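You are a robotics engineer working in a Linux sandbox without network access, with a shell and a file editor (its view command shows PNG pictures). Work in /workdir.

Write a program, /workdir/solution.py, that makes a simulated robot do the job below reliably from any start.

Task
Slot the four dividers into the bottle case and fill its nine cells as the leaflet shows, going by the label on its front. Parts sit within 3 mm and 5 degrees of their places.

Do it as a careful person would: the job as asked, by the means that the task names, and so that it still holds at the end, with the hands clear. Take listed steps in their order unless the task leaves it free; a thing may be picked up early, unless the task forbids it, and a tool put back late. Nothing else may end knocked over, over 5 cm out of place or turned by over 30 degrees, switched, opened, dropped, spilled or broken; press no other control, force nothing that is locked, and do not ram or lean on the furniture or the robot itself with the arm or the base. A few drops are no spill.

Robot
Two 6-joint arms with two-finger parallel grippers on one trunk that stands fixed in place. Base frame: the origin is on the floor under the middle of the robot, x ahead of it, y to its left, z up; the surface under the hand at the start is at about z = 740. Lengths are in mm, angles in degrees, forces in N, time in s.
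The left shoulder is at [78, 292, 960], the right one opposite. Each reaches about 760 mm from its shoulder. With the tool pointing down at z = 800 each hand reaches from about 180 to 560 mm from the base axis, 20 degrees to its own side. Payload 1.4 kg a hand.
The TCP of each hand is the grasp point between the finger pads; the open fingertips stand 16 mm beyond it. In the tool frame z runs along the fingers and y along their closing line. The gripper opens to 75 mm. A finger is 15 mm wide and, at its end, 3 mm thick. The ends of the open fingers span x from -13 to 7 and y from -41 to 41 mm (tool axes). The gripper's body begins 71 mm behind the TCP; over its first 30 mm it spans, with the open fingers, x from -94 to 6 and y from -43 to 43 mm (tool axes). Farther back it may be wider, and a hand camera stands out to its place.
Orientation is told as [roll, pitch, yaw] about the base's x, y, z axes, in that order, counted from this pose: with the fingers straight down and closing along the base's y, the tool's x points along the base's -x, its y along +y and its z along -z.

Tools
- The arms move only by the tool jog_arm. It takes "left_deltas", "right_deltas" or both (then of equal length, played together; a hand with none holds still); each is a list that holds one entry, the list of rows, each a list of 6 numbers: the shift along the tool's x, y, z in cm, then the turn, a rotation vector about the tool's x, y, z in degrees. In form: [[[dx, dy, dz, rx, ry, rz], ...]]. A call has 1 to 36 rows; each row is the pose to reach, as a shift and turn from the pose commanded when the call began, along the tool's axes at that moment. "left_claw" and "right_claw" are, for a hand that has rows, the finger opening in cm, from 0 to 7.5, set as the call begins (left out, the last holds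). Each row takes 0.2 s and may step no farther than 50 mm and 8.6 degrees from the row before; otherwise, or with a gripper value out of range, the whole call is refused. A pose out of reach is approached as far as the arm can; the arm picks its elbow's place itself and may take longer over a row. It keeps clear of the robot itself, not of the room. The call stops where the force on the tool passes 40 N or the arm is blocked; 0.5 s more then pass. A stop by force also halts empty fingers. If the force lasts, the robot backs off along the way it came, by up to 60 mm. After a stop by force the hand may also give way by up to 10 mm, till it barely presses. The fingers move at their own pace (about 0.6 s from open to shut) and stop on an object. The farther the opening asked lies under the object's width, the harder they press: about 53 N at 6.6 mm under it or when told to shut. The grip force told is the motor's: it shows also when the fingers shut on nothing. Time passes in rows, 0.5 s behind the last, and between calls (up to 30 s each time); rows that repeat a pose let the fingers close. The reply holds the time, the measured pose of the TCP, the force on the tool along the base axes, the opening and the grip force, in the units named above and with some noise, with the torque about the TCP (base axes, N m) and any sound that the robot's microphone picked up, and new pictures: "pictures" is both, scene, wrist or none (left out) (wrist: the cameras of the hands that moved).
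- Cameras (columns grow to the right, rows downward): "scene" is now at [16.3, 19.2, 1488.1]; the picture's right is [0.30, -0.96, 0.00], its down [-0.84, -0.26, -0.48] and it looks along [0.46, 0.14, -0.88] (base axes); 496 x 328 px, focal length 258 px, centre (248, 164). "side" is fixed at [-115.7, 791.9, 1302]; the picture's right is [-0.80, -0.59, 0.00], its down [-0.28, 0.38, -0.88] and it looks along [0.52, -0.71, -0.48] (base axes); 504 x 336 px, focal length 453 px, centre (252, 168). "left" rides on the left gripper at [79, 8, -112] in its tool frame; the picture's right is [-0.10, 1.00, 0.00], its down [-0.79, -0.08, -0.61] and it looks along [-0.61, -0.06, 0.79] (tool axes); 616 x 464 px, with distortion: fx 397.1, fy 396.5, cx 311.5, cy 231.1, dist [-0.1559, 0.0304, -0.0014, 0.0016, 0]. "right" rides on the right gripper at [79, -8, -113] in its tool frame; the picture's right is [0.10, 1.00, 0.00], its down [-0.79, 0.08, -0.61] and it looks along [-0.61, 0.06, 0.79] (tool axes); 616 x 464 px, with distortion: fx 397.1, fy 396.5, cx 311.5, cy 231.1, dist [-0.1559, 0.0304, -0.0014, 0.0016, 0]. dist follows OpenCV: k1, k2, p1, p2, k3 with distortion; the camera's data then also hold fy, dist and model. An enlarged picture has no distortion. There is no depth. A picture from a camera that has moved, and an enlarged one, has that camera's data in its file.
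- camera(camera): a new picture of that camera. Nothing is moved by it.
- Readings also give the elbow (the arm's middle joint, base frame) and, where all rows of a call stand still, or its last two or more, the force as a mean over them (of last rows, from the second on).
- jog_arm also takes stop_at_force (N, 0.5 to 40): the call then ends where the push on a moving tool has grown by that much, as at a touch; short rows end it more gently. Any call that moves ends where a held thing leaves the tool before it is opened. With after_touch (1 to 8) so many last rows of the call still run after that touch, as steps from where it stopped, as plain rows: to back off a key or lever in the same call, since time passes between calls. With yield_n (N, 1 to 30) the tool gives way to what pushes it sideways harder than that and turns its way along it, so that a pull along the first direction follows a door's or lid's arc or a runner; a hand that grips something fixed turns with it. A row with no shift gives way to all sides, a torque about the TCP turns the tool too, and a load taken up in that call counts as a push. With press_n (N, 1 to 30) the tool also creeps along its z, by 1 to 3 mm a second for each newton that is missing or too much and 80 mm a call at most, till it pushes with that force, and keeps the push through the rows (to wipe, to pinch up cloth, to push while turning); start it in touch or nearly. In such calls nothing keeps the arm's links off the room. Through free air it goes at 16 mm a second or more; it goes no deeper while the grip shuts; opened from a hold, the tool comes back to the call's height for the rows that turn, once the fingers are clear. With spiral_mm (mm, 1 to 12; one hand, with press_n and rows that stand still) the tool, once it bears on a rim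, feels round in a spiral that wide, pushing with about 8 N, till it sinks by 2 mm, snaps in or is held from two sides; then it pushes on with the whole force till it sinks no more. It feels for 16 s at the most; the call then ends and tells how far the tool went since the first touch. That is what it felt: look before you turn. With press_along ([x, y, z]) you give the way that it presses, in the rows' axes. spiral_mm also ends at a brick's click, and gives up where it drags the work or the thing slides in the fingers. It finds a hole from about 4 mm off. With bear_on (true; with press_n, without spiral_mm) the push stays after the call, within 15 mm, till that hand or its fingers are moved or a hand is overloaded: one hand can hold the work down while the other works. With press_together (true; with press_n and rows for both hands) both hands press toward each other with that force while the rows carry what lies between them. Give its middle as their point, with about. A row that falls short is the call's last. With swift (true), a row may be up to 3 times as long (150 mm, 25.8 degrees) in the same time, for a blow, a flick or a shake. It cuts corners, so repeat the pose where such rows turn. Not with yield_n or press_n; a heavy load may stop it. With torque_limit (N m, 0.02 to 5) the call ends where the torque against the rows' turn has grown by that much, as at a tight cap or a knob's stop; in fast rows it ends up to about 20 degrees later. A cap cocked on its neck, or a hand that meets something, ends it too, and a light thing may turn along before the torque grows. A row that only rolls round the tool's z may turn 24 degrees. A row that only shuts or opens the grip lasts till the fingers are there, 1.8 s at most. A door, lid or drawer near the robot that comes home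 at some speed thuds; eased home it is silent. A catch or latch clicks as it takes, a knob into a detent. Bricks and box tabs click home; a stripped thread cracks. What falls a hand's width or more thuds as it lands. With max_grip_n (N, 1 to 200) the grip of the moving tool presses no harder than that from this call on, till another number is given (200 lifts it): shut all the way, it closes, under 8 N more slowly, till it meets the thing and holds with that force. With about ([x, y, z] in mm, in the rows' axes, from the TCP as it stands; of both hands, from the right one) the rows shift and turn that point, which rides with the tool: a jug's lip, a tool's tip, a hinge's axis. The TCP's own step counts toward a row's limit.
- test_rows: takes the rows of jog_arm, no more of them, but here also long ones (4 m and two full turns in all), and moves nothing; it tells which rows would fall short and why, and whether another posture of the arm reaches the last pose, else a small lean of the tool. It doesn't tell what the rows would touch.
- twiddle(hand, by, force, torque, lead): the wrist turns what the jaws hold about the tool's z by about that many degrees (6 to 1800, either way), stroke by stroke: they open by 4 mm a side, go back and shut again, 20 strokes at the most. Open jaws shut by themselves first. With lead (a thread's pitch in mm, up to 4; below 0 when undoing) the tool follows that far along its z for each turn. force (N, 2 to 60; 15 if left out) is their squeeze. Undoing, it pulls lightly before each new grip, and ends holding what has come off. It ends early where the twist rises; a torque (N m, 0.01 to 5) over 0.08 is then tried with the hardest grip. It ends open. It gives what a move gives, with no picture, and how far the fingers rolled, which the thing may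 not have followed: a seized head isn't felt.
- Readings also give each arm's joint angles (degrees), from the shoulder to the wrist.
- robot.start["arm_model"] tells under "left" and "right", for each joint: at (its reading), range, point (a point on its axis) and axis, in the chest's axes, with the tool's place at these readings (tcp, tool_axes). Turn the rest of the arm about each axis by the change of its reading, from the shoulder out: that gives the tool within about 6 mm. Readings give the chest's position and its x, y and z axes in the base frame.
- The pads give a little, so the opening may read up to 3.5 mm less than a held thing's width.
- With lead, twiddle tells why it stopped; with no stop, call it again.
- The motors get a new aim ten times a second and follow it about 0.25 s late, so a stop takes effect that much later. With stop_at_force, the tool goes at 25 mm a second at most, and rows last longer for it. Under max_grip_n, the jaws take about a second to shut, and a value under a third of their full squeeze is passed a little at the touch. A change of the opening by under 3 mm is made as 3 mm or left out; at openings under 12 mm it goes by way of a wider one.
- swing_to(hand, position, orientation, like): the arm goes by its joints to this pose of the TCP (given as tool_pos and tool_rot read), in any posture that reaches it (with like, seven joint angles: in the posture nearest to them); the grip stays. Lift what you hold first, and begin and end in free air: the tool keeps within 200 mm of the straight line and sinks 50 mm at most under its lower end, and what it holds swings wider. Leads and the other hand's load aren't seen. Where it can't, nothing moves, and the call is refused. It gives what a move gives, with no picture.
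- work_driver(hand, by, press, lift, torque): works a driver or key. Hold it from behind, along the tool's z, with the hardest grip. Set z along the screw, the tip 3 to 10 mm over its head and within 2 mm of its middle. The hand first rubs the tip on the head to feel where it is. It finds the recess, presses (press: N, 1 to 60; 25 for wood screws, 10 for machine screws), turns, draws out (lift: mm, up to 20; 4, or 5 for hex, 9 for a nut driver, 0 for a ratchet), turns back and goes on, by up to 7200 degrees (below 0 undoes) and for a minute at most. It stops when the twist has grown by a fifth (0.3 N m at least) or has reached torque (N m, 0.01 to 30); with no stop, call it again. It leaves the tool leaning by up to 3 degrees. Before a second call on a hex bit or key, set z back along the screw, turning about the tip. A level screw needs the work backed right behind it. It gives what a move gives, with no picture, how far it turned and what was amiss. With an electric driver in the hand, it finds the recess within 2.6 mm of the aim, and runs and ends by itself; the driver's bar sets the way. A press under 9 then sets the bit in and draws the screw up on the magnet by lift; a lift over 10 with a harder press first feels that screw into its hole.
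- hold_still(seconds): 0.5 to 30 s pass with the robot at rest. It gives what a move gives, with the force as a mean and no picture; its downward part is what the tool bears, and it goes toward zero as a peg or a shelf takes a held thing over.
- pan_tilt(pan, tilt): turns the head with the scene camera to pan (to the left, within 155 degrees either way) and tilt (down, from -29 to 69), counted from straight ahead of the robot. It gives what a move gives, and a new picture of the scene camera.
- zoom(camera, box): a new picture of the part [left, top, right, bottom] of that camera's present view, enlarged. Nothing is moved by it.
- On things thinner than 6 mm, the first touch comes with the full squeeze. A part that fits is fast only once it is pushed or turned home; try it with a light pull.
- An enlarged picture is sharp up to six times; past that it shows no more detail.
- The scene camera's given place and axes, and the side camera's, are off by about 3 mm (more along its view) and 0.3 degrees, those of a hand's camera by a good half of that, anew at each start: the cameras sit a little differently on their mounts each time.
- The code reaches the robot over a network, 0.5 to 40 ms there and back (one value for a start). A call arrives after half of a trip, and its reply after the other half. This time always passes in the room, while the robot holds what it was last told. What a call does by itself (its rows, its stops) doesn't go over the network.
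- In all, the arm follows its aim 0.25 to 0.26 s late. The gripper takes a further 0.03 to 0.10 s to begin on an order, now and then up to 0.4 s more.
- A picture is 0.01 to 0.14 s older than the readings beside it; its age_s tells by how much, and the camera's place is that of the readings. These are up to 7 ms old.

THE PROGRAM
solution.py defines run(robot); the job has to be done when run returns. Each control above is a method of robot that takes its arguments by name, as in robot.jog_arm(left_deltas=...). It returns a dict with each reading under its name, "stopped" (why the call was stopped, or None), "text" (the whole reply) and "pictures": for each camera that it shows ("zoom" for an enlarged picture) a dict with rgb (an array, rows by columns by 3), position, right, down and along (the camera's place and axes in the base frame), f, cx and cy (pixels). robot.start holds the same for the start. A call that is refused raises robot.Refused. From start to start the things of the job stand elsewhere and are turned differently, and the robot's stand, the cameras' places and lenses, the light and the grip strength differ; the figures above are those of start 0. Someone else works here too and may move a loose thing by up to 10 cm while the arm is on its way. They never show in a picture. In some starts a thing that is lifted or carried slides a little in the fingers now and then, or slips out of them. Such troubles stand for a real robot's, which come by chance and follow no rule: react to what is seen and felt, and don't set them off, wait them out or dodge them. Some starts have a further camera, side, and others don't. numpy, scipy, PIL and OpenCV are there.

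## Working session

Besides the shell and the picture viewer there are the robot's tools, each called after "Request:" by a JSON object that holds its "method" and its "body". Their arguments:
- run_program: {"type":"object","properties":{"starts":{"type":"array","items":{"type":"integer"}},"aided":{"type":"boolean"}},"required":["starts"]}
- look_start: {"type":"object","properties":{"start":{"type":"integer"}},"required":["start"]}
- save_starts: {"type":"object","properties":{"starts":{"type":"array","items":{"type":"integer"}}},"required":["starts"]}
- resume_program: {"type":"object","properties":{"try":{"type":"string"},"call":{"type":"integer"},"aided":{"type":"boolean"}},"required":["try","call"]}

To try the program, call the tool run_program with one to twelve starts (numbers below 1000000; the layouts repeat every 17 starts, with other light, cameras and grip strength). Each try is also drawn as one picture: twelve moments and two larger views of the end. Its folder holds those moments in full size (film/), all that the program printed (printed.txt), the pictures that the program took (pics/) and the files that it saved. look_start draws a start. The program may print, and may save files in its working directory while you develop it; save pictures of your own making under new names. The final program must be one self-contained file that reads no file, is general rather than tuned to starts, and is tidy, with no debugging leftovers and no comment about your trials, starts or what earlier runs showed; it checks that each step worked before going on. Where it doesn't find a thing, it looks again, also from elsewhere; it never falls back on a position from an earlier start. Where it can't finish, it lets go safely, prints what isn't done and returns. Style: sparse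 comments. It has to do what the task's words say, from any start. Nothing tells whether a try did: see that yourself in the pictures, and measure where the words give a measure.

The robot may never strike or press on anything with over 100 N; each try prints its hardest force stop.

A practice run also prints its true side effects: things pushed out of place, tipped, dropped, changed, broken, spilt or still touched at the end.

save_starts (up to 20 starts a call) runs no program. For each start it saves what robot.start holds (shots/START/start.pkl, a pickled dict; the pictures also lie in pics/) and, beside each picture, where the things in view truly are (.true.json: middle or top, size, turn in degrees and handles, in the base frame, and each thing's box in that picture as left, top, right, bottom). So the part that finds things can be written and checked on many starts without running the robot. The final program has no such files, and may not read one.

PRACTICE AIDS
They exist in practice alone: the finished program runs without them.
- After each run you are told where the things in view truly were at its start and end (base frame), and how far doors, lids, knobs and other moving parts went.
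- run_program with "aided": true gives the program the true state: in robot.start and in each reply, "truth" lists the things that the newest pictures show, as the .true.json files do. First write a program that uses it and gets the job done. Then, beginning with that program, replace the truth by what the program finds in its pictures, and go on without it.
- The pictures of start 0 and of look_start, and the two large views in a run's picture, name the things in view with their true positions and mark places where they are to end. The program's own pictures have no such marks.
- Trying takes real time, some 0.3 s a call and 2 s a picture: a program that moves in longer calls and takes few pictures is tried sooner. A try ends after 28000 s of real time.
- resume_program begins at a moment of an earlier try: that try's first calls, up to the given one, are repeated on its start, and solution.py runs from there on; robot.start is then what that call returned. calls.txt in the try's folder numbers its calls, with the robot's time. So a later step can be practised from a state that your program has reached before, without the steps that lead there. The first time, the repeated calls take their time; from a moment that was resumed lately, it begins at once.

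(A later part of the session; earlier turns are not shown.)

```bash
cd /workdir && cat lib/a_geo.py lib/b_view.py lib/c_things.py
```

```text
"""Slot four dividers into the bottle case and fill its nine cells as the leaflet shows.

Every thing has an edge model that is fitted to the head and wrist pictures. One Kalman filter
holds the places of the things together with the errors of the arms and the cameras.
Lengths are in mm, angles in degrees; poses are 4 x 4 matrices, often in batches.
"""
from collections import namedtuple
from functools import reduce

import cv2
import numpy as np
from numpy.linalg import inv, norm
from scipy.sparse.csgraph import dijkstra
from scipy.spatial.transform import Rotation

X, Y, Z = 0, 1, 2
TABLE = 740.0
DOWN = np.diag([-1.0, 1, -1, 1])


# Geometry

def shift(x, y, z):
    p = np.stack(np.broadcast_arrays(x, y, z), -1)
    T = np.broadcast_to(np.eye(4), p.shape[:-1] + (4, 4)).copy()
    T[..., :3, 3] = p
    return T


def turn(axis, degrees):
    a = np.radians(degrees)
    i, j = (axis + 1) % 3, (axis + 2) % 3
    T = np.broadcast_to(np.eye(4), np.shape(a) + (4, 4)).copy()
    T[..., i, i] = T[..., j, j] = np.cos(a)
    T[..., j, i] = np.sin(a)
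    T[..., i, j] = -np.sin(a)
    return T


def motion(d):
    """The pose for a shift and a rotation vector; twist is its inverse."""
    T = shift(d[..., 0], d[..., 1], d[..., 2])
    T[..., :3, :3] = Rotation.from_rotvec(np.radians(d[..., 3:])).as_matrix()
    return T


def twist(T):
    turned = np.degrees(Rotation.from_matrix(T[..., :3, :3]).as_rotvec())
    return np.concatenate([T[..., :3, 3], turned], -1)


def aim(heading, tilt):
    """A tool that points down, then is tilted forward, with its camera trailing."""
    return turn(Z, heading) @ turn(Y, -np.asarray(tilt, float)) @ DOWN


def chain(*batches):
    """Every product of one pose from each batch."""
    return reduce(lambda a, b: (a[:, None] @ b).reshape(-1, 4, 4), batches)


def apply(T, points):
    return points @ np.swapaxes(T[..., :3, :3], -1, -2) + T[..., None, :3, 3]


def origin(T):
    return T[..., :3, 3]


def bearing(v):
    return np.degrees(np.arctan2(v[..., 1], v[..., 0]))


def wrap(degrees, period=360):
    return (degrees + period / 2) % period - period / 2


def grid(*axes):
    return np.stack(np.meshgrid(*axes, indexing='ij'), -1).reshape(-1, len(axes)).astype(float)


def covariance(sigmas, frame=np.eye(4)):
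    """Covariance of a twist whose independent parts are given in another frame."""
    R, p = frame[:3, :3], origin(frame)
    A = np.block([[R, np.radians(np.cross(p, R.T).T)], [np.zeros((3, 3)), R]])
    return A * np.square(sigmas) @ A.T


# Solids are convex, each a set of 14 planes with outward normals.

def solid(planes):
    planes = np.resize(np.array(planes, float), (14, 4))
    return planes / norm(planes[:, :3], axis=1, keepdims=True)


def block(x0, x1, y0, y1, z0, z1):
    return solid([(-1, 0, 0, x0), (1, 0, 0, -x1), (0, -1, 0, y0), (0, 1, 0, -y1),
                  (0, 0, -1, z0), (0, 0, 1, -z1)])


def prism(z0, z1, r0, r1):
    slope = (r0 - r1) / (z1 - z0)
    sides = [(np.cos(a), np.sin(a), slope, -r0 - slope * z0) for a in np.arange(12) * np.pi / 6]
    return solid(sides + [(0, 0, -1, z0), (0, 0, 1, -z1)])


def rod(a, b, radius):
    d = b - a
    T = shift(*a) @ turn(Z, bearing(d)) @ turn(Y, np.degrees(np.arccos(d[2] / norm(d))))
    return prism(0, norm(d), radius, radius) @ inv(T)


def grown(solids, margin):
    return solids - [0, 0, 0, margin]


def distance(solids, points):
    """For each point, a lower bound of its distance from the solids."""
    flat = np.float32(points).reshape(-1, 3)
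    planes = np.float32(solids)
    nearest = np.full(len(flat), np.inf, np.float32)
    for s in planes:
        np.minimum(nearest, (s[:, :3] @ flat.T + s[:, 3:]).max(0), out=nearest)
    return nearest.reshape(points.shape[:-1])


def hidden(solids, points, eye):
    a = solids[..., :3] @ points.T + solids[..., 3:]
    b = (solids[..., :3] @ eye + solids[..., 3])[..., None]
    t = a / np.where(a == b, 1, a - b)
    enter = np.where(a > 0, np.where(b > 0, 2, t), 0).max(1)
    leave = np.where((a <= 0) & (b > 0), t, 1).min(1)
    return (enter < leave).any(0)


# Pictures

# Directions in the feature space (brightness, red against blue, green against both).
LIGHT, WARM, ANY = (1, 0, 0), (0, 1, 0), (0, 0, 0)
HUES = {'green': (0, 0, 1.3), 'orange': (0, 0.5, -1.3), 'purple': (0, -0.4, -1.1)}


def camera_pose(picture):
    T = shift(*picture['position'])
    axes = np.transpose([picture['right'], picture['down'], picture['along']])
    T[:3, :3] = Rotation.from_matrix(axes).as_matrix()
    return T


def sample(image, uv):
    count = uv.size // 2
    rows = np.resize(np.float32(uv), (count // 256 + 1, 256, 2))
    values = cv2.remap(image, rows, None, cv2.INTER_LINEAR, borderMode=cv2.BORDER_REPLICATE)
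    return values.reshape(-1, 3)[:count].reshape(uv.shape[:-1] + (3,))


class View:
    """A picture, with the camera's pose as a function of the filter's state."""

    def __init__(self, picture, pose):
        self.pose = pose
        self.rgb = np.float32(picture['rgb'])
        self.size = np.array(self.rgb.shape[1::-1])
        self.focal = np.array([picture['f'], picture.get('fy', picture['f'])])
        self.dist = picture.get('dist')
        # The head camera counts from the corner of the first pixel, not from its middle.
        self.centre = np.array([picture['cx'], picture['cy']]) - (0.5 if self.dist is None else 0)
        r, g, b = cv2.split(self.rgb)
        total = r + g + b + 30
        self.features = cv2.merge([np.log(total), 3 * (r - b) / total, 3 * (2 * g - r - b) / total / 2])
        self.slopes = {}

    def project(self, points):
        xy = points[..., :2] / np.maximum(points[..., 2:], 1)
        if self.dist is not None:
            k1, k2, p1, p2, k3 = self.dist
            x, y = xy[..., 0], xy[..., 1]
            r = np.minimum(x * x + y * y, 2)
            g = 1 + r * (k1 + r * (k2 + r * k3)) + 2 * (p1 * y + p2 * x)
            xy = np.stack([x * g + p2 * r, y * g + p1 * r], -1)
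        return xy * self.focal + self.centre

    def contains(self, uv, border=3):
        return ((uv > border) & (uv < self.size - 1 - border)).all(-1)

    def trace(self, T, edges):
        """Where edge points fall, and their normals there toward the brighter or hued side."""
        p = edges[:, :3]
        uv, ahead, aside = self.project(apply(T, np.stack([p, p + edges[:, 3:6], p + edges[:, 6:9]])))
        n = (ahead - uv)[:, ::-1] * [1, -1]
        n *= np.where((n * (aside - uv)).sum(1, keepdims=True) < 0, -1, 1)
        return uv, n / (norm(n, axis=1, keepdims=True) + 1e-9)

    def strength(self, uv, n, kinds, blur):
        """From 0 to 1, how well the blurred picture shows such edges at these places."""
        if blur not in self.slopes:
            soft = cv2.GaussianBlur(self.features, (0, 0), blur)
            self.slopes[blur] = [cv2.Sobel(soft, -1, d, 1 - d, scale=0.31 * np.hypot(blur, 1)) for d in (1, 0)]
        gx, gy = (sample(g, uv) for g in self.slopes[blur])
        nx, ny = np.float32(n.T[..., None])
        across, along = contrast(gx * nx + gy * ny, kinds), contrast(gx * ny - gy * nx, kinds)
        return np.clip((across - 0.6 * abs(along)) / 0.4, 0, 1) * self.contains(uv, 0)

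    def match(self, uv, n, kinds, radius):
        """The offset along each normal to the edge in the picture, and whether there is one."""
        def profile(image, middle, steps):
            line = middle[:, None] + steps[:, None] * n[:, None]
            return sum(sample(image, line + o * (n[:, ::-1] * [1, -1])[:, None]) for o in (-1.5, 0, 1.5)) / 3

        steps = np.arange(-radius - 2, radius + 2.1, 0.5)
        f = profile(self.features, uv, steps)
        g = contrast(f[:, 4:] - f[:, :-4], kinds[:, None])
        g, before, after, steps = g[:, 1:-1], g[:, :-2], g[:, 2:], steps[3:-3]
        score = ((g > before) & (g >= after) & (g > 0.1)) * np.minimum(g, 0.5) * np.exp(-(steps / radius) ** 2)
        offset = steps[score.argmax(1)]

        # The logarithm shifts edges toward their dark side, so finish on the plain colours.
        steps = np.arange(-2.25, 2.3, 0.25)
        f = profile(self.rgb, uv + offset[:, None] * n, steps)
        f = (f * (f[:, 15] - f[:, 3])[:, None]).sum(2)
        g = np.maximum(f[:, 4:] - f[:, :-4], 0)
        g = np.maximum(g - g.max(1, keepdims=True) / 2, 0) + 1e-6
        return offset + g @ steps[2:-2] / g.sum(1), score.max(1) > 0


def contrast(change, kinds):
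    kinds = np.float32(kinds)
    signed = np.einsum('...k,...k->...', change, kinds)
    if kinds.any(-1).all():
        return signed
    return np.where(kinds.any(-1), signed, 0.6 * np.sqrt(np.einsum('...k,...k->...', change, change)))


# Things. Each has its origin in the middle of its underside.

def edge(a, b, side, kind, count):
    """Rows of point, tangent, the side that has more of the feature, and that feature."""
    a, b = np.array(a, float), np.array(b, float)
    points = a + (np.arange(count)[:, None] + 0.5) / count * (b - a)
    return np.hstack([points, np.tile([*(b - a) / norm(b - a), *side, *kind], (count, 1))])


def placed(T, edges):
    R = T[:3, :3].T
    return np.hstack([apply(T, edges[:, :3]), edges[:, 3:6] @ R, edges[:, 6:9] @ R, edges[:, 9:]])


def seen_from(T, eye):
    return (eye - origin(T)) @ T[:3, :3]


def pinch(lowest, tilts):
    """Tool poses over the origin, with the lowest corner of the fingers at that height."""
    a = np.radians(tilts)
    return shift(0, 0, lowest + 10 * np.cos(a) + np.where(a > 0, 6.5, -10) * np.sin(a)) @ aim(0, tilts) @ shift(0, 0, -6)


def straddle(lowest, tilts):
    """The same, but with the middle of the fingers' breadth over the origin."""
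    return shift((tilts - 45) / 5, 0, 0) @ pinch(lowest, tilts)


class Thing:
    """Each kind gives its solids, its edges, its stances on the table and the grips on it."""
    turns = np.eye(4)[None]    # those that leave its shape the same
    likeness = 0.5             # the share of its edges that a picture has to show

    def __init__(self, world, colour=None):
        self.world, self.colour = world, colour
        self.slot = world.allot(np.zeros(6))
        self.parent = self.nominal = self.home = None

    def __str__(self):
        return ' '.join(filter(None, [self.colour, type(self).__name__.lower()]))

    @property
    def known(self):
        return self.nominal is not None and (not isinstance(self.parent, Thing) or self.parent.known)

    def pose(self, x=None):
        x = self.world.x if x is None else x
        T = self.nominal @ motion(x[..., self.slot])
        return T if self.parent is None else self.parent.pose(x) @ T

    def put(self, T, spread, parent=None):
        self.parent = parent
        self.nominal = T if parent is None else inv(parent.pose()) @ T
        self.world.reset(self.slot, spread)

    def heading(self, at_first):
        return at_first if self.home is None else bearing(self.home[:3, 0])

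    def lose(self):
        self.parent = self.nominal = None

    def sliding(self, mm, degrees=0, T=None):
        """The spread of a thing that may have slid and turned on the table."""
        T = self.pose() if T is None else T
        middle = apply(T, np.array([[0, 0, self.height / 2]]))[0]
        return covariance([mm, mm, 0.02, 0.01, 0.01, degrees], inv(T) @ shift(*middle))

    def parts(self):
        return [t for t in self.world.things if t.parent is self and t.nominal is not None]


class Case(Thing):
    """The label is on the side toward -y."""
    half, height, wall, inside, rim, floor, groove = 79.5, 86.0, 76.0, 70.75, 82.0, 4.0, 24.1
    sides = turn(Z, np.arange(4) * 90)
    solids = np.vstack([block(inside, half, -half, half, 0, rim) @ sides,
                        block(wall, half, -half, half, 0, height) @ sides])
    footprint = grid(np.linspace(-half, half, 9), np.linspace(-half, half, 9), [3])
    grips = chain(sides, shift([-47, 0, 47], 75, 0), turn(Z, [0, 180]), straddle(62, np.arange(0, 31, 10)))
    thickness, opening, convincing = 8.75, 30, 70

    def stances(self):
        return [(turn(Z, self.heading(0) + np.arange(-45, 45, 3)), grid((-40, 40), (-40, 40), [43]), (0, 0.6, 0))]

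    def edges(self, eye):
        w, h, i, rows = self.half, self.height, self.inside, []
        for T in self.sides:
            e, side = seen_from(T, eye), []
            if e[0] > w:
                side.append(edge((w, -75, 0), (w, 75, 0), (0, 0, 1), WARM, 20))
            side.append(edge((w, -75, h), (w, 75, h), (-1, 0, 0), LIGHT if e[0] > w else WARM, 20))
            if (e[0] > w) != (e[1] > w):
                side.append(edge((w, w, 5), (w, w, 80), (-1, -1, 0), WARM, 10))
            for c in (-48, 0, 48):
                side.append(edge((i, c - 16, self.rim), (i, c + 16, self.rim), (1, 0, 0), LIGHT, 5))
                if e[0] < 0:
                    side.append(edge((i, c - 16, self.floor), (i, c + 16, self.floor), (-1, 0, 0), LIGHT, 3))
            if e[0] < 30 and not self.parts():
                for y, d in grid((-self.groove, self.groove), (-1, 1)):
                    if d * (e[1] - y) > 0:
                        side.append(edge((i, y + 2.1 * d, 10), (i, y + 2.1 * d, 72), (0, d, 0), LIGHT, 8))
            rows.append(placed(T, np.vstack(side)))
        return np.vstack(rows)


class Divider(Thing):
    half, height = 75.0, 78.0
    solids = np.array([block(-half, half, -1.5, 1.5, 0, height)])
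    balls = grid(np.linspace(-half, half, 11), [0], (0, 26, 52, height), [1.5])
    turns = turn(Z, [0, 180])
    grips = straddle(height - 21, np.arange(0, 41, 5))
    play = covariance([0.7, 0.4, 0.3, 1.2, 0.1, 0.2])
    thickness, opening, brink, tolerance = 3, 26, 85, 1.2

    def edges(self, eye):
        w, h, brown = self.half, self.height, self.colour == 'brown'
        s, count = np.copysign(1.5, eye[1]), 6 if norm(eye) > 250 else 12
        rows = [edge((-66, s, 0), (66, s, 0), (0, 0, 1), ANY, 14)]
        for c in (-50, 0, 50):
            rows.append(edge((c - 18, s, h), (c + 18, s, h), (0, -s, 0), LIGHT, count))
            rows.append(edge((c - 18, -s, h), (c + 18, -s, h), (0, s, 0), (0.7, 0.7, 0) if brown else LIGHT, count))
        for d in (-1, 1):
            y = -s if d * eye[0] > w else s
            rows.append(edge((d * w, y, 10), (d * w, y, h - 6), (-d, 0, 0), ANY, 10))
            if d * eye[0] < w:
                x, z = (w, h - 3) if d * eye[0] + eye[2] > w + h else (w - 3, h)
                rows.append(edge((d * x, -0.6, z), (d * x, 0.6, z), (-d, 0, -1), (0.7, 0.7, 0), 3))
        return np.vstack(rows)


class Rack(Thing):
    """The dividers stand along x, in two rails."""
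    height, base = 28.0, 6.0
    slots = shift(0, np.array([-75, -25, 25, 75]), base)
    solids = np.array([block(-70, 70, -95, 95, 0, base),
                       block(-63, -47, -95, 95, 0, height), block(47, 63, -95, 95, 0, height)])
    footprint = grid(np.linspace(-75, 75, 9), np.linspace(-95, 95, 11), [3])
    grips = chain(shift(*grid((-55, 55), (-50, 0, 50), [0]).T), turn(Z, [90, -90]), straddle(11, np.arange(0, 31, 10)))
    thickness, opening, convincing = 16, 36, 40

    def stances(self):
        return [(turn(Z, self.heading(-90) + np.arange(-90, 90, 4)), grid((-30, 30), (-30, 30), [15]), (0, 1.5, 0))]

    def edges(self, eye):
        rows = []
        for k, (a, b) in enumerate([(70, 95), (95, 70)] * 2):
            T = turn(Z, 90 * k)
            z = 0 if seen_from(T, eye)[0] > a else self.base
            rows.append(placed(T, edge((a, 4 - b, z), (a, b - 4, z), (-1, 0, 1), WARM, 16)))
        for part in self.parts():
            rows.append(placed(part.nominal, part.edges(seen_from(part.nominal, eye))))
        return np.vstack(rows)


class Bottle(Thing):
    radius, height, cap, neck, shoulder = 21.0, 137.0, 12.0, 116.0, 103.0
    solids = np.array([prism(0, shoulder, radius, radius), prism(shoulder, neck, radius, cap),
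                       prism(neck, height, cap, cap)])
    turns = turn(Z, np.arange(0, 360, 10))
    balls = np.vstack([turns[::3, :, 0] * radius, grid([0], [0], np.linspace(radius, 100, 6), [radius])])
    footprint = turns[::3, :3, 0] * radius
    grips = pinch(neck + 2.5, np.r_[-65, -50, 0:60:5, 60:91:10])
    play = covariance([1, 1, 0.5, 0.6, 0.6, 0])
    thickness, opening, brink, tolerance, convincing = 24, 44, 81.5, 0.6, 20

    def stances(self):
        lying = turn(Z, np.arange(0, 360, 8)) @ shift(-95, 0, self.radius) @ turn(Y, 90)
        paint = (0, 0.3, 0) if self.colour == 'orange' else HUES[self.colour]
        return [([np.eye(4)], grid([0], [0], (100, 112)), paint),
                (lying, grid([0], [0], [self.radius]), paint)]

    def edges(self, eye):
        hue, rows = HUES[self.colour], []
        away = max(norm(eye[:2]), self.radius + 1)
        for r, z0, z1, count in ((self.radius, 3, 96, 20), (self.cap, self.neck + 3, self.height - 2, 6)):
            for d in (-1, 1):
                T = turn(Z, d * np.degrees(np.arccos(r / away)))
                rows.append(placed(T, edge((r, 0, z0), (r, 0, z1), (-1, 0, 0), hue, count)))
        for a in range(-170, 180, 20):
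            T, ring = turn(Z, a), []
            facing = away * np.cos(np.radians(a))
            if (facing > self.cap) != (eye[2] > self.height):
                ring.append((self.cap, self.height, -1, -1, hue))
            elif facing > self.cap:
                ring.append((self.cap, self.height, -1, 1, ANY))
            if facing > self.cap and eye[2] > self.height:
                ring.append((self.cap, self.neck, 1, -1, LIGHT))
            if (facing > self.radius) == (eye[2] > 0):
                ring.append((self.radius, 0, -1, 1, hue))
            rows += [placed(T, edge((r, -1, z), (r, 1, z), (dr, 0, dz), kind, 1)) for r, z, dr, dz, kind in ring]
        return placed(turn(Z, bearing(eye)), np.vstack(rows))


class Leaflet(Thing):
    """Its origin is the middle of the sheet's lower edge; it leans back toward +y."""
    height, half, lean = 297.0, 210.0, 27.0
    solids = np.array([block(-half, half, 0, 40, -20, height) @ turn(X, lean)])
    convincing, paper = 20, (1, 0.7, 0)

    def stances(self):
        return [(turn(Z, np.arange(-120, -59, 2)), grid([6], (-10, 10), [10]), self.paper)]

    def edges(self, eye):
        w, paper = self.half, self.paper
        rows = [edge((-w, 0, 0), (w, 0, 0), (0, 0, 1), paper, 40)]
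        rows += [edge((d * w, 0, 0), (d * w, 0, 200), (-d, 0, 0), paper, 20) for d in (-1, 1)]
        return placed(turn(X, -self.lean), np.vstack(rows))
```

```bash
cd /workdir && cat lib/d_world.py lib/e_arm.py
```

```text
# Estimation

PLATE = np.array([block(-200, 160, -435, 435, 600, 855)])


class World:
    """An extended Kalman filter over the places of the things and the errors of the robot."""

    def __init__(self):
        self.x, self.P = np.zeros(0), np.zeros((0, 0))
        self.things, self.arms = [], []
        self.random = np.random.default_rng(0)
        self.jitter = self.allot(np.zeros(6))

    def allot(self, sigmas):
        n, m = len(self.x), len(sigmas)
        self.x, self.P = np.pad(self.x, (0, m)), np.pad(self.P, (0, m))
        self.P[n:, n:] = np.diag(np.square(sigmas))
        return slice(n, n + m)

    def add(self, kind, colour=None):
        self.things.append(kind(self, colour))
        return self.things[-1]

    def reset(self, slot, spread):
        self.fade(slot, 0, spread)

    def fade(self, slot, keep, spread):
        self.x[slot] *= keep
        self.P[slot] *= keep
        self.P[:, slot] *= keep
        self.P[slot, slot] += (1 - keep ** 2) * spread

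    def loosen(self, thing, spread):
        self.P[thing.slot, thing.slot] += spread

    def view(self, picture, pose):
        self.reset(self.jitter, covariance([0.1] * 3 + [0.04 if 'dist' in picture else 0.005] * 3))
        return View(picture, lambda x: pose(x) @ motion(x[..., self.jitter]))

    def solids(self, things, x=None):
        known = [t.solids @ inv(t.pose(x)) for t in things if t.known]
        return np.concatenate(known + [np.zeros((0, 14, 4))])

    def visible(self, view, thing, points, x, alone=False):
        """Which of the thing's points show in the picture; alone, only its own body hides any."""
        camera, points = view.pose(x), apply(thing.pose(x), points)
        own = [thing] + (thing.parts() if isinstance(thing, Rack) else [])
        solids = grown(self.solids(own, x), -1.2)
        if alone:
            return ~hidden(solids, points, origin(camera))
        others = grown(self.solids([t for t in self.things if t not in own], x), 1.0)
        solids = np.concatenate([solids, others, PLATE] + [grown(arm.solids(x), 2.0) for arm in self.arms])
        return view.contains(view.project(apply(inv(camera), points))) & ~hidden(solids, points, origin(camera))

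    def outline(self, view, thing, x, alone=False):
        edges = thing.edges(seen_from(thing.pose(x), origin(view.pose(x))))
        return edges[self.visible(view, thing, edges[:, :3], x, alone)]

    def linearise(self, view, thing, x):
        steps = x + 1e-3 * np.eye(len(x) + 1, len(x), -1)
        T = inv(view.pose(steps)) @ thing.pose(steps)
        return T[0], twist(inv(T[0]) @ T[1:]).T / 1e-3

    def search(self, view, thing, P):
        """A coarse search among the states that the filter finds likely."""
        edges = self.outline(view, thing, self.x)
        if len(edges) < 10:
            return self.x
        edges = edges[::1 + len(edges) // 130]
        T, A = self.linearise(view, thing, self.x)
        n, J = view.trace(T, edges)[1], sensitivity(view, T, edges)
        variances, axes = np.linalg.eigh(A @ P @ A.T + 1e-8 * np.eye(6))
        L = P @ A.T @ axes / np.sqrt(variances)
        _, pixels, directions = np.linalg.svd(J @ A @ L / np.sqrt(len(J)), full_matrices=False)
        L = L @ directions.T
        best, radius = np.zeros((1, 6)), pixels[0]
        count = int(np.clip(60 * np.prod(np.maximum(pixels / 2, 1)), 300, 5000))
        while radius > 0.7:
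            noise = self.random.normal(size=(count, 6)) * np.minimum(1.2, 1.2 * radius / (pixels + 1e-9))
            z = np.vstack([best, np.resize(best, noise.shape) + noise])
            states = self.x + z @ L.T
            uv = view.project(apply(inv(view.pose(states)) @ thing.pose(states), edges[:, :3]))
            blur = 4 if radius > 10 else 2 if radius > 3 else 1
            score = view.strength(uv, n, edges[:, 9:], blur).mean(1) - 0.003 * (z * z).sum(1)
            best, radius, count = z[np.argsort(-score)[:20]], radius / 2, min(count, 800)
        return self.x + L @ best[0]

    def fit(self, view, thing, spread=0):
        """How many edge points agree and how many should show, and the state that follows."""
        P = self.P.copy()
        P[thing.slot, thing.slot] += spread
        x = self.search(view, thing, P)
        for radius in (4, 3, 2, 2):
            edges = self.outline(view, thing, x)
            if len(edges) < 10:
                return 0, 0, self.x, P
            T, A = self.linearise(view, thing, x)
            offset, found = view.match(*view.trace(T, edges), edges[:, 9:], radius)
            J, S, before = sensitivity(view, T, edges), A @ P @ A.T, A @ (self.x - x)
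            rest = offset
            for _ in range(4):
                w = found / (1 + (4 * rest / radius) ** 2) / 0.7 ** 2
                # Blur may move all edges in or out alike.
                B = (J - w @ J / (w.sum() + 0.2 ** -2)).T * w
                K = inv(np.eye(6) + B @ J @ S)
                pull = K @ B @ (offset - J @ before)
                rest = offset - J @ (before + S @ pull)
            x = self.x + P @ A.T @ pull
        agree = found & (abs(rest) < 1.0)
        P = P - P @ A.T @ K @ B @ J @ A @ P
        return agree.sum(), len(agree), x, (P + P.T) / 2

    def observe(self, view, thing, *spreads):
        """Updates the filter if the thing shows within one of the spreads; None if it is out of sight."""
        for spread in spreads or [0]:
            agreeing, shown, x, P = self.fit(view, thing, spread)
            if shown < 24:
                return None
            if agreeing > thing.likeness * shown:
                self.x, self.P = x, P
                return True
        return False

    def colours(self, view, points):
        """The features at these points, counted from those of the table, which fills most of a picture."""
        uv = view.project(apply(inv(view.pose(self.x)), points))
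        ground = np.median(view.features[::8, ::8], (0, 1))
        return (sample(view.features, uv) - ground) * view.contains(uv, 0)[..., None]

    def scan(self, view, thing, attitudes, core, paint):
        """Poses on the table that suit the picture, best first; the core's points must show the paint."""
        spots = grid(np.arange(140, 800, 4), np.arange(-560, 660, 4), [TABLE])
        for point in core:
            spots = spots[self.colours(view, spots + point) @ paint > 0.2]
        spots = spots[~hidden(self.solids(self.things), spots + core[-1], origin(view.pose(self.x)))]
        to_camera, scores, poses = inv(view.pose(self.x)), [], []
        cells = (spots[:, :2] // 150) @ [100, 1]
        for cell in np.unique(cells):
            group = spots[cells == cell]
            middle = group.mean(0)
            for attitude in attitudes:
                T = shift(*middle) @ attitude
                thing.put(T, 0)
                edges = self.outline(view, thing, self.x, alone=True)
                edges = edges[::1 + len(edges) // 90]
                uv = view.project(apply(to_camera, apply(T, edges[:, :3]) + (group - middle)[:, None]))
                score = view.strength(uv, view.trace(to_camera @ T, edges)[1], edges[:, 9:], 1).mean(1)
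                keep = np.argsort(-score)[:80]
                scores += list(score[keep])
                poses += list(shift(*group[keep].T) @ attitude)
        thing.nominal = None
        return [poses[i] for i in np.argsort(scores)[::-1]]

    def find(self, view, thing):
        """Seeks a thing anywhere on the table."""
        thing.nominal = None
        others = self.solids(self.things)
        best, most = None, thing.convincing
        for attitudes, core, paint in thing.stances():
            tried = []
            for T in self.scan(view, thing, attitudes, core, paint):
                axis = apply(T, np.linspace(0.1, 0.9, 5)[:, None] * [0, 0, thing.height])
                if any(norm(axis - other) < 25 for other in tried) or distance(others, axis).min() < 12:
                    continue
                tried.append(axis)
                thing.put(T, thing.sliding(2, 3, T))
                agreeing, shown = self.fit(view, thing)[:2]
                if agreeing ** 2 > most * shown:
                    best, most = T, agreeing ** 2 / shown
                if len(tried) == 8:
                    break
            if most > 2 * thing.convincing:
                break
        if best is not None:
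            thing.put(best, thing.sliding(4, 4, best))
        if best is None or not self.observe(view, thing):
            thing.nominal = None
        return thing.known


def sensitivity(view, T, edges):
    """How far each edge point moves along its normal for a twist of the thing."""
    uv, n = view.trace(T, edges)
    moved = view.project(apply(T @ motion(1e-3 * np.eye(6)), edges[:, :3]))
    return ((moved - uv) * n).sum(2).T / 1e-3


# Arms

class Trouble(Exception):
    """A step has not worked."""


TIP = DOWN @ shift(44, 0, 166.3)
LIMITS = np.array([[-148, -88, 2, -88, 2, -118], [173, 118, 175, 88, 178, 118]])
LEVERS = np.array([7, 7, 5.5, 4.5, 4, 2.5])             # about how far a degree moves the hand
FRICTION = np.array([0.35, 1.2, 0.6, 0.55, 0.5, 0.45])  # how far a joint trails its command
# A finger along the tool's z: the x of its slanted back, and its thickness.
FINGER = np.array([(16, -9, 3), (8, -13, 3), (0, -19, 3.5), (-9, -26, 5), (-19, -34, 8),
                   (-32, -45, 13), (-47, -62, 23), (-63, -85, 25)])


def links(side, q):
    """The frames of shoulder, elbow, wrist pivot, wrist and tool."""
    q = np.moveaxis(q, -1, 0)
    shoulder = shift(60, 300 * side, 960) @ turn(Z, -side * q[0]) @ shift(20, 0, 0)
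    elbow = shoulder @ turn(Y, q[1]) @ shift(0, 0, 264)
    pivot = elbow @ turn(Y, q[2] - 90) @ shift(245, 0, 60)
    wrist = pivot @ turn(Y, q[3] - 90) @ shift(0, 0, -74)
    return np.stack([shoulder, elbow, pivot, wrist, wrist @ turn(X, side * (q[4] - 90)) @ turn(Z, side * q[5]) @ TIP])


def joints(side, T):
    """The joint angles for a tool pose; out of reach, the elbow comes out straight."""
    wrist = shift(-60, -300 * side, -960) @ T @ inv(TIP)
    heading = bearing(origin(wrist))
    M = turn(Z, -heading) @ wrist
    pitch = np.arctan2(M[..., 0, 2], M[..., 2, 2])
    r, z = M[..., 0, 3] - 20 + 74 * np.sin(pitch), M[..., 2, 3] + 74 * np.cos(pitch)
    upper, fore = 264, np.hypot(245, 60)
    bend = np.arccos(np.clip((r * r + z * z - upper ** 2 - fore ** 2) / (2 * upper * fore), -1, 1))
    q1 = np.arctan2(r, z) - np.arctan2(fore * np.sin(bend), upper + fore * np.cos(bend))
    q2 = bend + np.arctan2(60, 245)
    q4 = np.pi / 2 - side * np.arcsin(np.clip(M[..., 1, 2], -1, 1))
    q5 = side * np.arctan2(M[..., 1, 0], M[..., 1, 1])
    return np.degrees(np.stack([-side * np.radians(heading), q1, q2, pitch + np.pi - q1 - q2, q4, q5], -1))


def reading_pose(position, angles):
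    return shift(*position) @ turn(Z, angles[2]) @ turn(Y, angles[1]) @ turn(X, angles[0]) @ DOWN


class Arm:
    """Joint angles are those of the motors; poses are where the tool truly is."""

    def __init__(self, robot, world, name):
        self.robot, self.world, self.name = robot, world, name
        self.side = 1 if name == 'left' else -1
        self.foot = shift(60, 300 * self.side, 920)
        self.offsets = world.allot([0.6, 0.6, 0.6, 4, 2.5, 2.5])
        self.base = world.allot([18, 18, 14, 0.6, 0.6, 0.4])
        self.backlash = world.allot([0.1] * 6)
        self.lens = world.allot([1.5, 1.5, 2, 0.25, 0.25, 0.25])
        self.drift = world.allot([0.05] * 6)
        world.x[self.backlash] = 0.1
        world.arms.append(self)
        self.slack = np.zeros(6)
        self.q = self.load = None
        self.read(robot.start)
        self.commanded = self.q
        self.synchronised = False
        self.lag = np.array([-FRICTION, FRICTION])
        self.mount = inv(self.reading) @ camera_pose(robot.start['pictures'][name])

    def read(self, reply):
        self.width = reply[self.name + '_gripper_width']
        self.update(reading_pose(reply[self.name + '_tool_pos'], reply[self.name + '_tool_rot']))

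    def update(self, reading):
        before, self.reading, self.q = self.q, reading, joints(self.side, reading)
        if before is not None:
            keep = np.exp(-norm((self.q - before) * LEVERS) / 250)
            self.world.fade(self.drift, keep, np.eye(6) * 0.05 ** 2)

    def errors(self, x):
        return x[..., self.offsets] + x[..., self.drift] - x[..., self.backlash] * self.slack

    def footing(self, x):
        return self.foot @ motion(x[..., self.base]) @ inv(self.foot)

    def frames(self, q, x=None):
        x = self.world.x if x is None else x
        return self.footing(x) @ links(self.side, q + self.errors(x))

    def pose(self, x=None):
        return self.frames(self.q, x)[-1]

    def camera(self, x):
        return self.pose(x) @ self.mount @ motion(x[..., self.lens])

    def solve(self, T):
        x = self.world.x
        return joints(self.side, inv(self.footing(x)) @ T) - self.errors(x)

    def freedom(self, q):
        """Degrees to spare at the joint limits and before the elbow is straight."""
        true = q + self.errors(self.world.x)
        motors, stops = (np.minimum(a - LIMITS[0], LIMITS[1] - a).min(-1) for a in (q, true))
        return np.minimum(np.minimum(motors - 1.2, stops + 1), (np.minimum(q, true)[..., 2] - 19) / 5)

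    def within(self, q):
        """The nearest joint angles that leave some freedom."""
        errors = self.errors(self.world.x)
        q = np.clip(q, LIMITS[0] + 4 - np.minimum(errors, 0), LIMITS[1] - 4 - np.maximum(errors, 0))
        return np.maximum(q, [-180, -180, 35, -180, -180, -180])

    def solids(self, x=None):
        frames = self.frames(self.q, x)
        shoulder, elbow, pivot, wrist, _ = origin(frames)
        inner = self.width / 2
        fingers = [solid([(1, 0, 0, -7), (-1, 0, 0.9, -24), (0, 0, 1, -16), (0, 0, -1, -71), (0, -d, 0, inner),
                          (0, d, 0.3, -inner - 8), (0, d, 0, -inner - 25)]) for d in (-1, 1)]
        hand = fingers + [block(-94, 7, -52, 52, -101, -62), prism(-166, -101, 33, 33) @ shift(44, 0, 0),
                          rod(np.array([-20, 0, -135]), apply(self.mount, np.array([[0, 0, -24]]))[0], 8),
                          block(-15, 15, -15, 15, -32, -12) @ inv(self.mount)]
        housings = [block(-45, 80, -40, 40, -110, 45) @ inv(frames[3] @ shift(0, 0, 74)), block(-48, 50, -55, 55, -45, 90) @ inv(frames[1])]
        return np.vstack([np.array(hand) @ inv(frames[-1]), housings,
                          [rod(wrist, pivot, 42), rod(pivot, elbow, 48), rod(elbow, shoulder, 50)]])

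    def balls(self, width):
        """Centres and radii, in the tool's frame, that outline the hand."""
        rows = [(x, d * (width / 2 + y), z, 0) for z, back, thick in FINGER
                for x in (back, back / 2 + 3, 6.5) for y in (0, thick) for d in (-1, 1)]
        rows += [(x, y, -84, 19) for x in (-77, -44, -11) for y in (-34, 0, 34)]
        rows += [(-44, 0, -130, 35), (-44, 0, -166, 40), (10, 0, -132, 10), (35, 0, -130, 10), (60, 0, -128, 10)]
        return np.array(rows + [(*apply(self.mount, np.array([[0, 0, -14]]))[0], 21)])

    def synchronise(self):
        """Makes the commanded pose a known one: the present one."""
        roll, pitch, yaw = Rotation.from_matrix((self.reading @ DOWN)[:3, :3]).as_euler('xyz', degrees=True)
        self.commanded = self.q
        self.read(self.robot.swing_to(hand=self.name, position=origin(self.reading).tolist(),
                                      orientation=[float(roll), float(pitch), float(yaw)]))
        self.synchronised = True

    def jog(self, commands, width=None, **options):
        rows = twist(inv(links(self.side, self.commanded)[-1]) @ links(self.side, commands)[-1])
        options[self.name + '_deltas'] = [(rows / [10, 10, 10, 1, 1, 1]).tolist()]
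        if width is not None:
            options[self.name + '_claw'] = width / 10
        reply = self.robot.jog_arm(**options)
        before = self.q
        self.read(reply)
        self.slack = np.clip(self.slack + (self.q - before) / 0.15, -1, 1)
        self.commanded = commands[-1]
        if reply['stopped']:
            self.commanded, self.synchronised = self.q, False
        return reply['stopped']

    def follow(self, path, speed=200, free=True, **options):
        """Runs along joint angles, leading each joint by its lag, which a free move measures anew."""
        if not self.synchronised:
            self.synchronise()
        path = np.vstack([self.q, path])
        tools = links(self.side, path)[-1]
        steps = twist(inv(tools[:-1]) @ tools[1:])
        lengths = np.max([norm(steps[:, :3], axis=1), 6.5 * norm(steps[:, 3:], axis=1),
                          0.5 * norm(np.diff(path, axis=0) * LEVERS, axis=1)], 0)
        way = np.r_[0, np.cumsum(lengths + 1e-6)]
        beats = np.arange(int(way[-1] / (0.2 * speed)) + 4) + 0.5
        done = np.r_[0, np.cumsum(np.minimum(np.minimum(beats, beats[::-1]), 3))]
        rows = np.transpose([np.interp(done / done[-1] * way[-1], way, column) for column in path.T])
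        lead, sense, commands = self.commanded - self.q, np.zeros(6, int), []
        for i in range(1, len(rows)):
            change = rows[min(i + 3, len(rows) - 1)] - rows[i - 1]
            sense = np.where(abs(change) > 0.025, np.sign(change), sense).astype(int)
            wanted = np.where(sense, self.lag[(sense + 1) // 2, range(6)], lead)
            lead = lead + np.clip(wanted - lead, -1.5, 1.5)
            commands.append(rows[i] + lead)
        commands = np.array(commands + commands[-1:])
        for part in np.array_split(commands, (len(commands) - 1) // 36 + 1):
            stopped = self.jog(part, **options)
            if stopped:
                return stopped
        turned = abs(rows[-1] - rows[0]) > 0.5
        self.slack = np.where(turned, sense, self.slack)
        if free:
            for j in np.flatnonzero(sense):
                k = (sense[j] + 1) // 2
                news = 0.6 * np.clip(self.commanded[j] - self.q[j] - self.lag[k, j], -1, 1)
                self.lag[k, j] += news
                self.lag[1 - k, j] += news * (0.8 if j == 1 else 0.3) * turned[j]
        return None

    def line(self, T, speed=60, **options):
        start = self.pose()
        d = twist(inv(start) @ T)
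        path = self.solve(start @ motion(np.linspace(0.1, 1, 10)[:, None] * d))
        if self.freedom(path[-1]) < -0.3:
            raise Trouble('the %s arm cannot reach that far' % self.name)
        return self.follow(path, speed, **options)

    def grip(self, width):
        if not self.synchronised:
            self.synchronise()
        self.jog(np.tile(self.commanded, (6, 1)), width)

    def look(self):
        picture = self.robot.camera(camera=self.name)['pictures'][self.name]
        self.update(camera_pose(picture) @ inv(self.mount))
        return self.world.view(picture, self.camera)

    def held(self):
        return inv(self.pose()) @ self.load.pose()

    def outline(self):
        """Balls for the hand and its load."""
        balls = [self.balls(self.width)]
        if self.load:
            balls.append(np.hstack([apply(self.held(), self.load.balls[:, :3]), self.load.balls[:, 3:]]))
        return np.vstack(balls)
```

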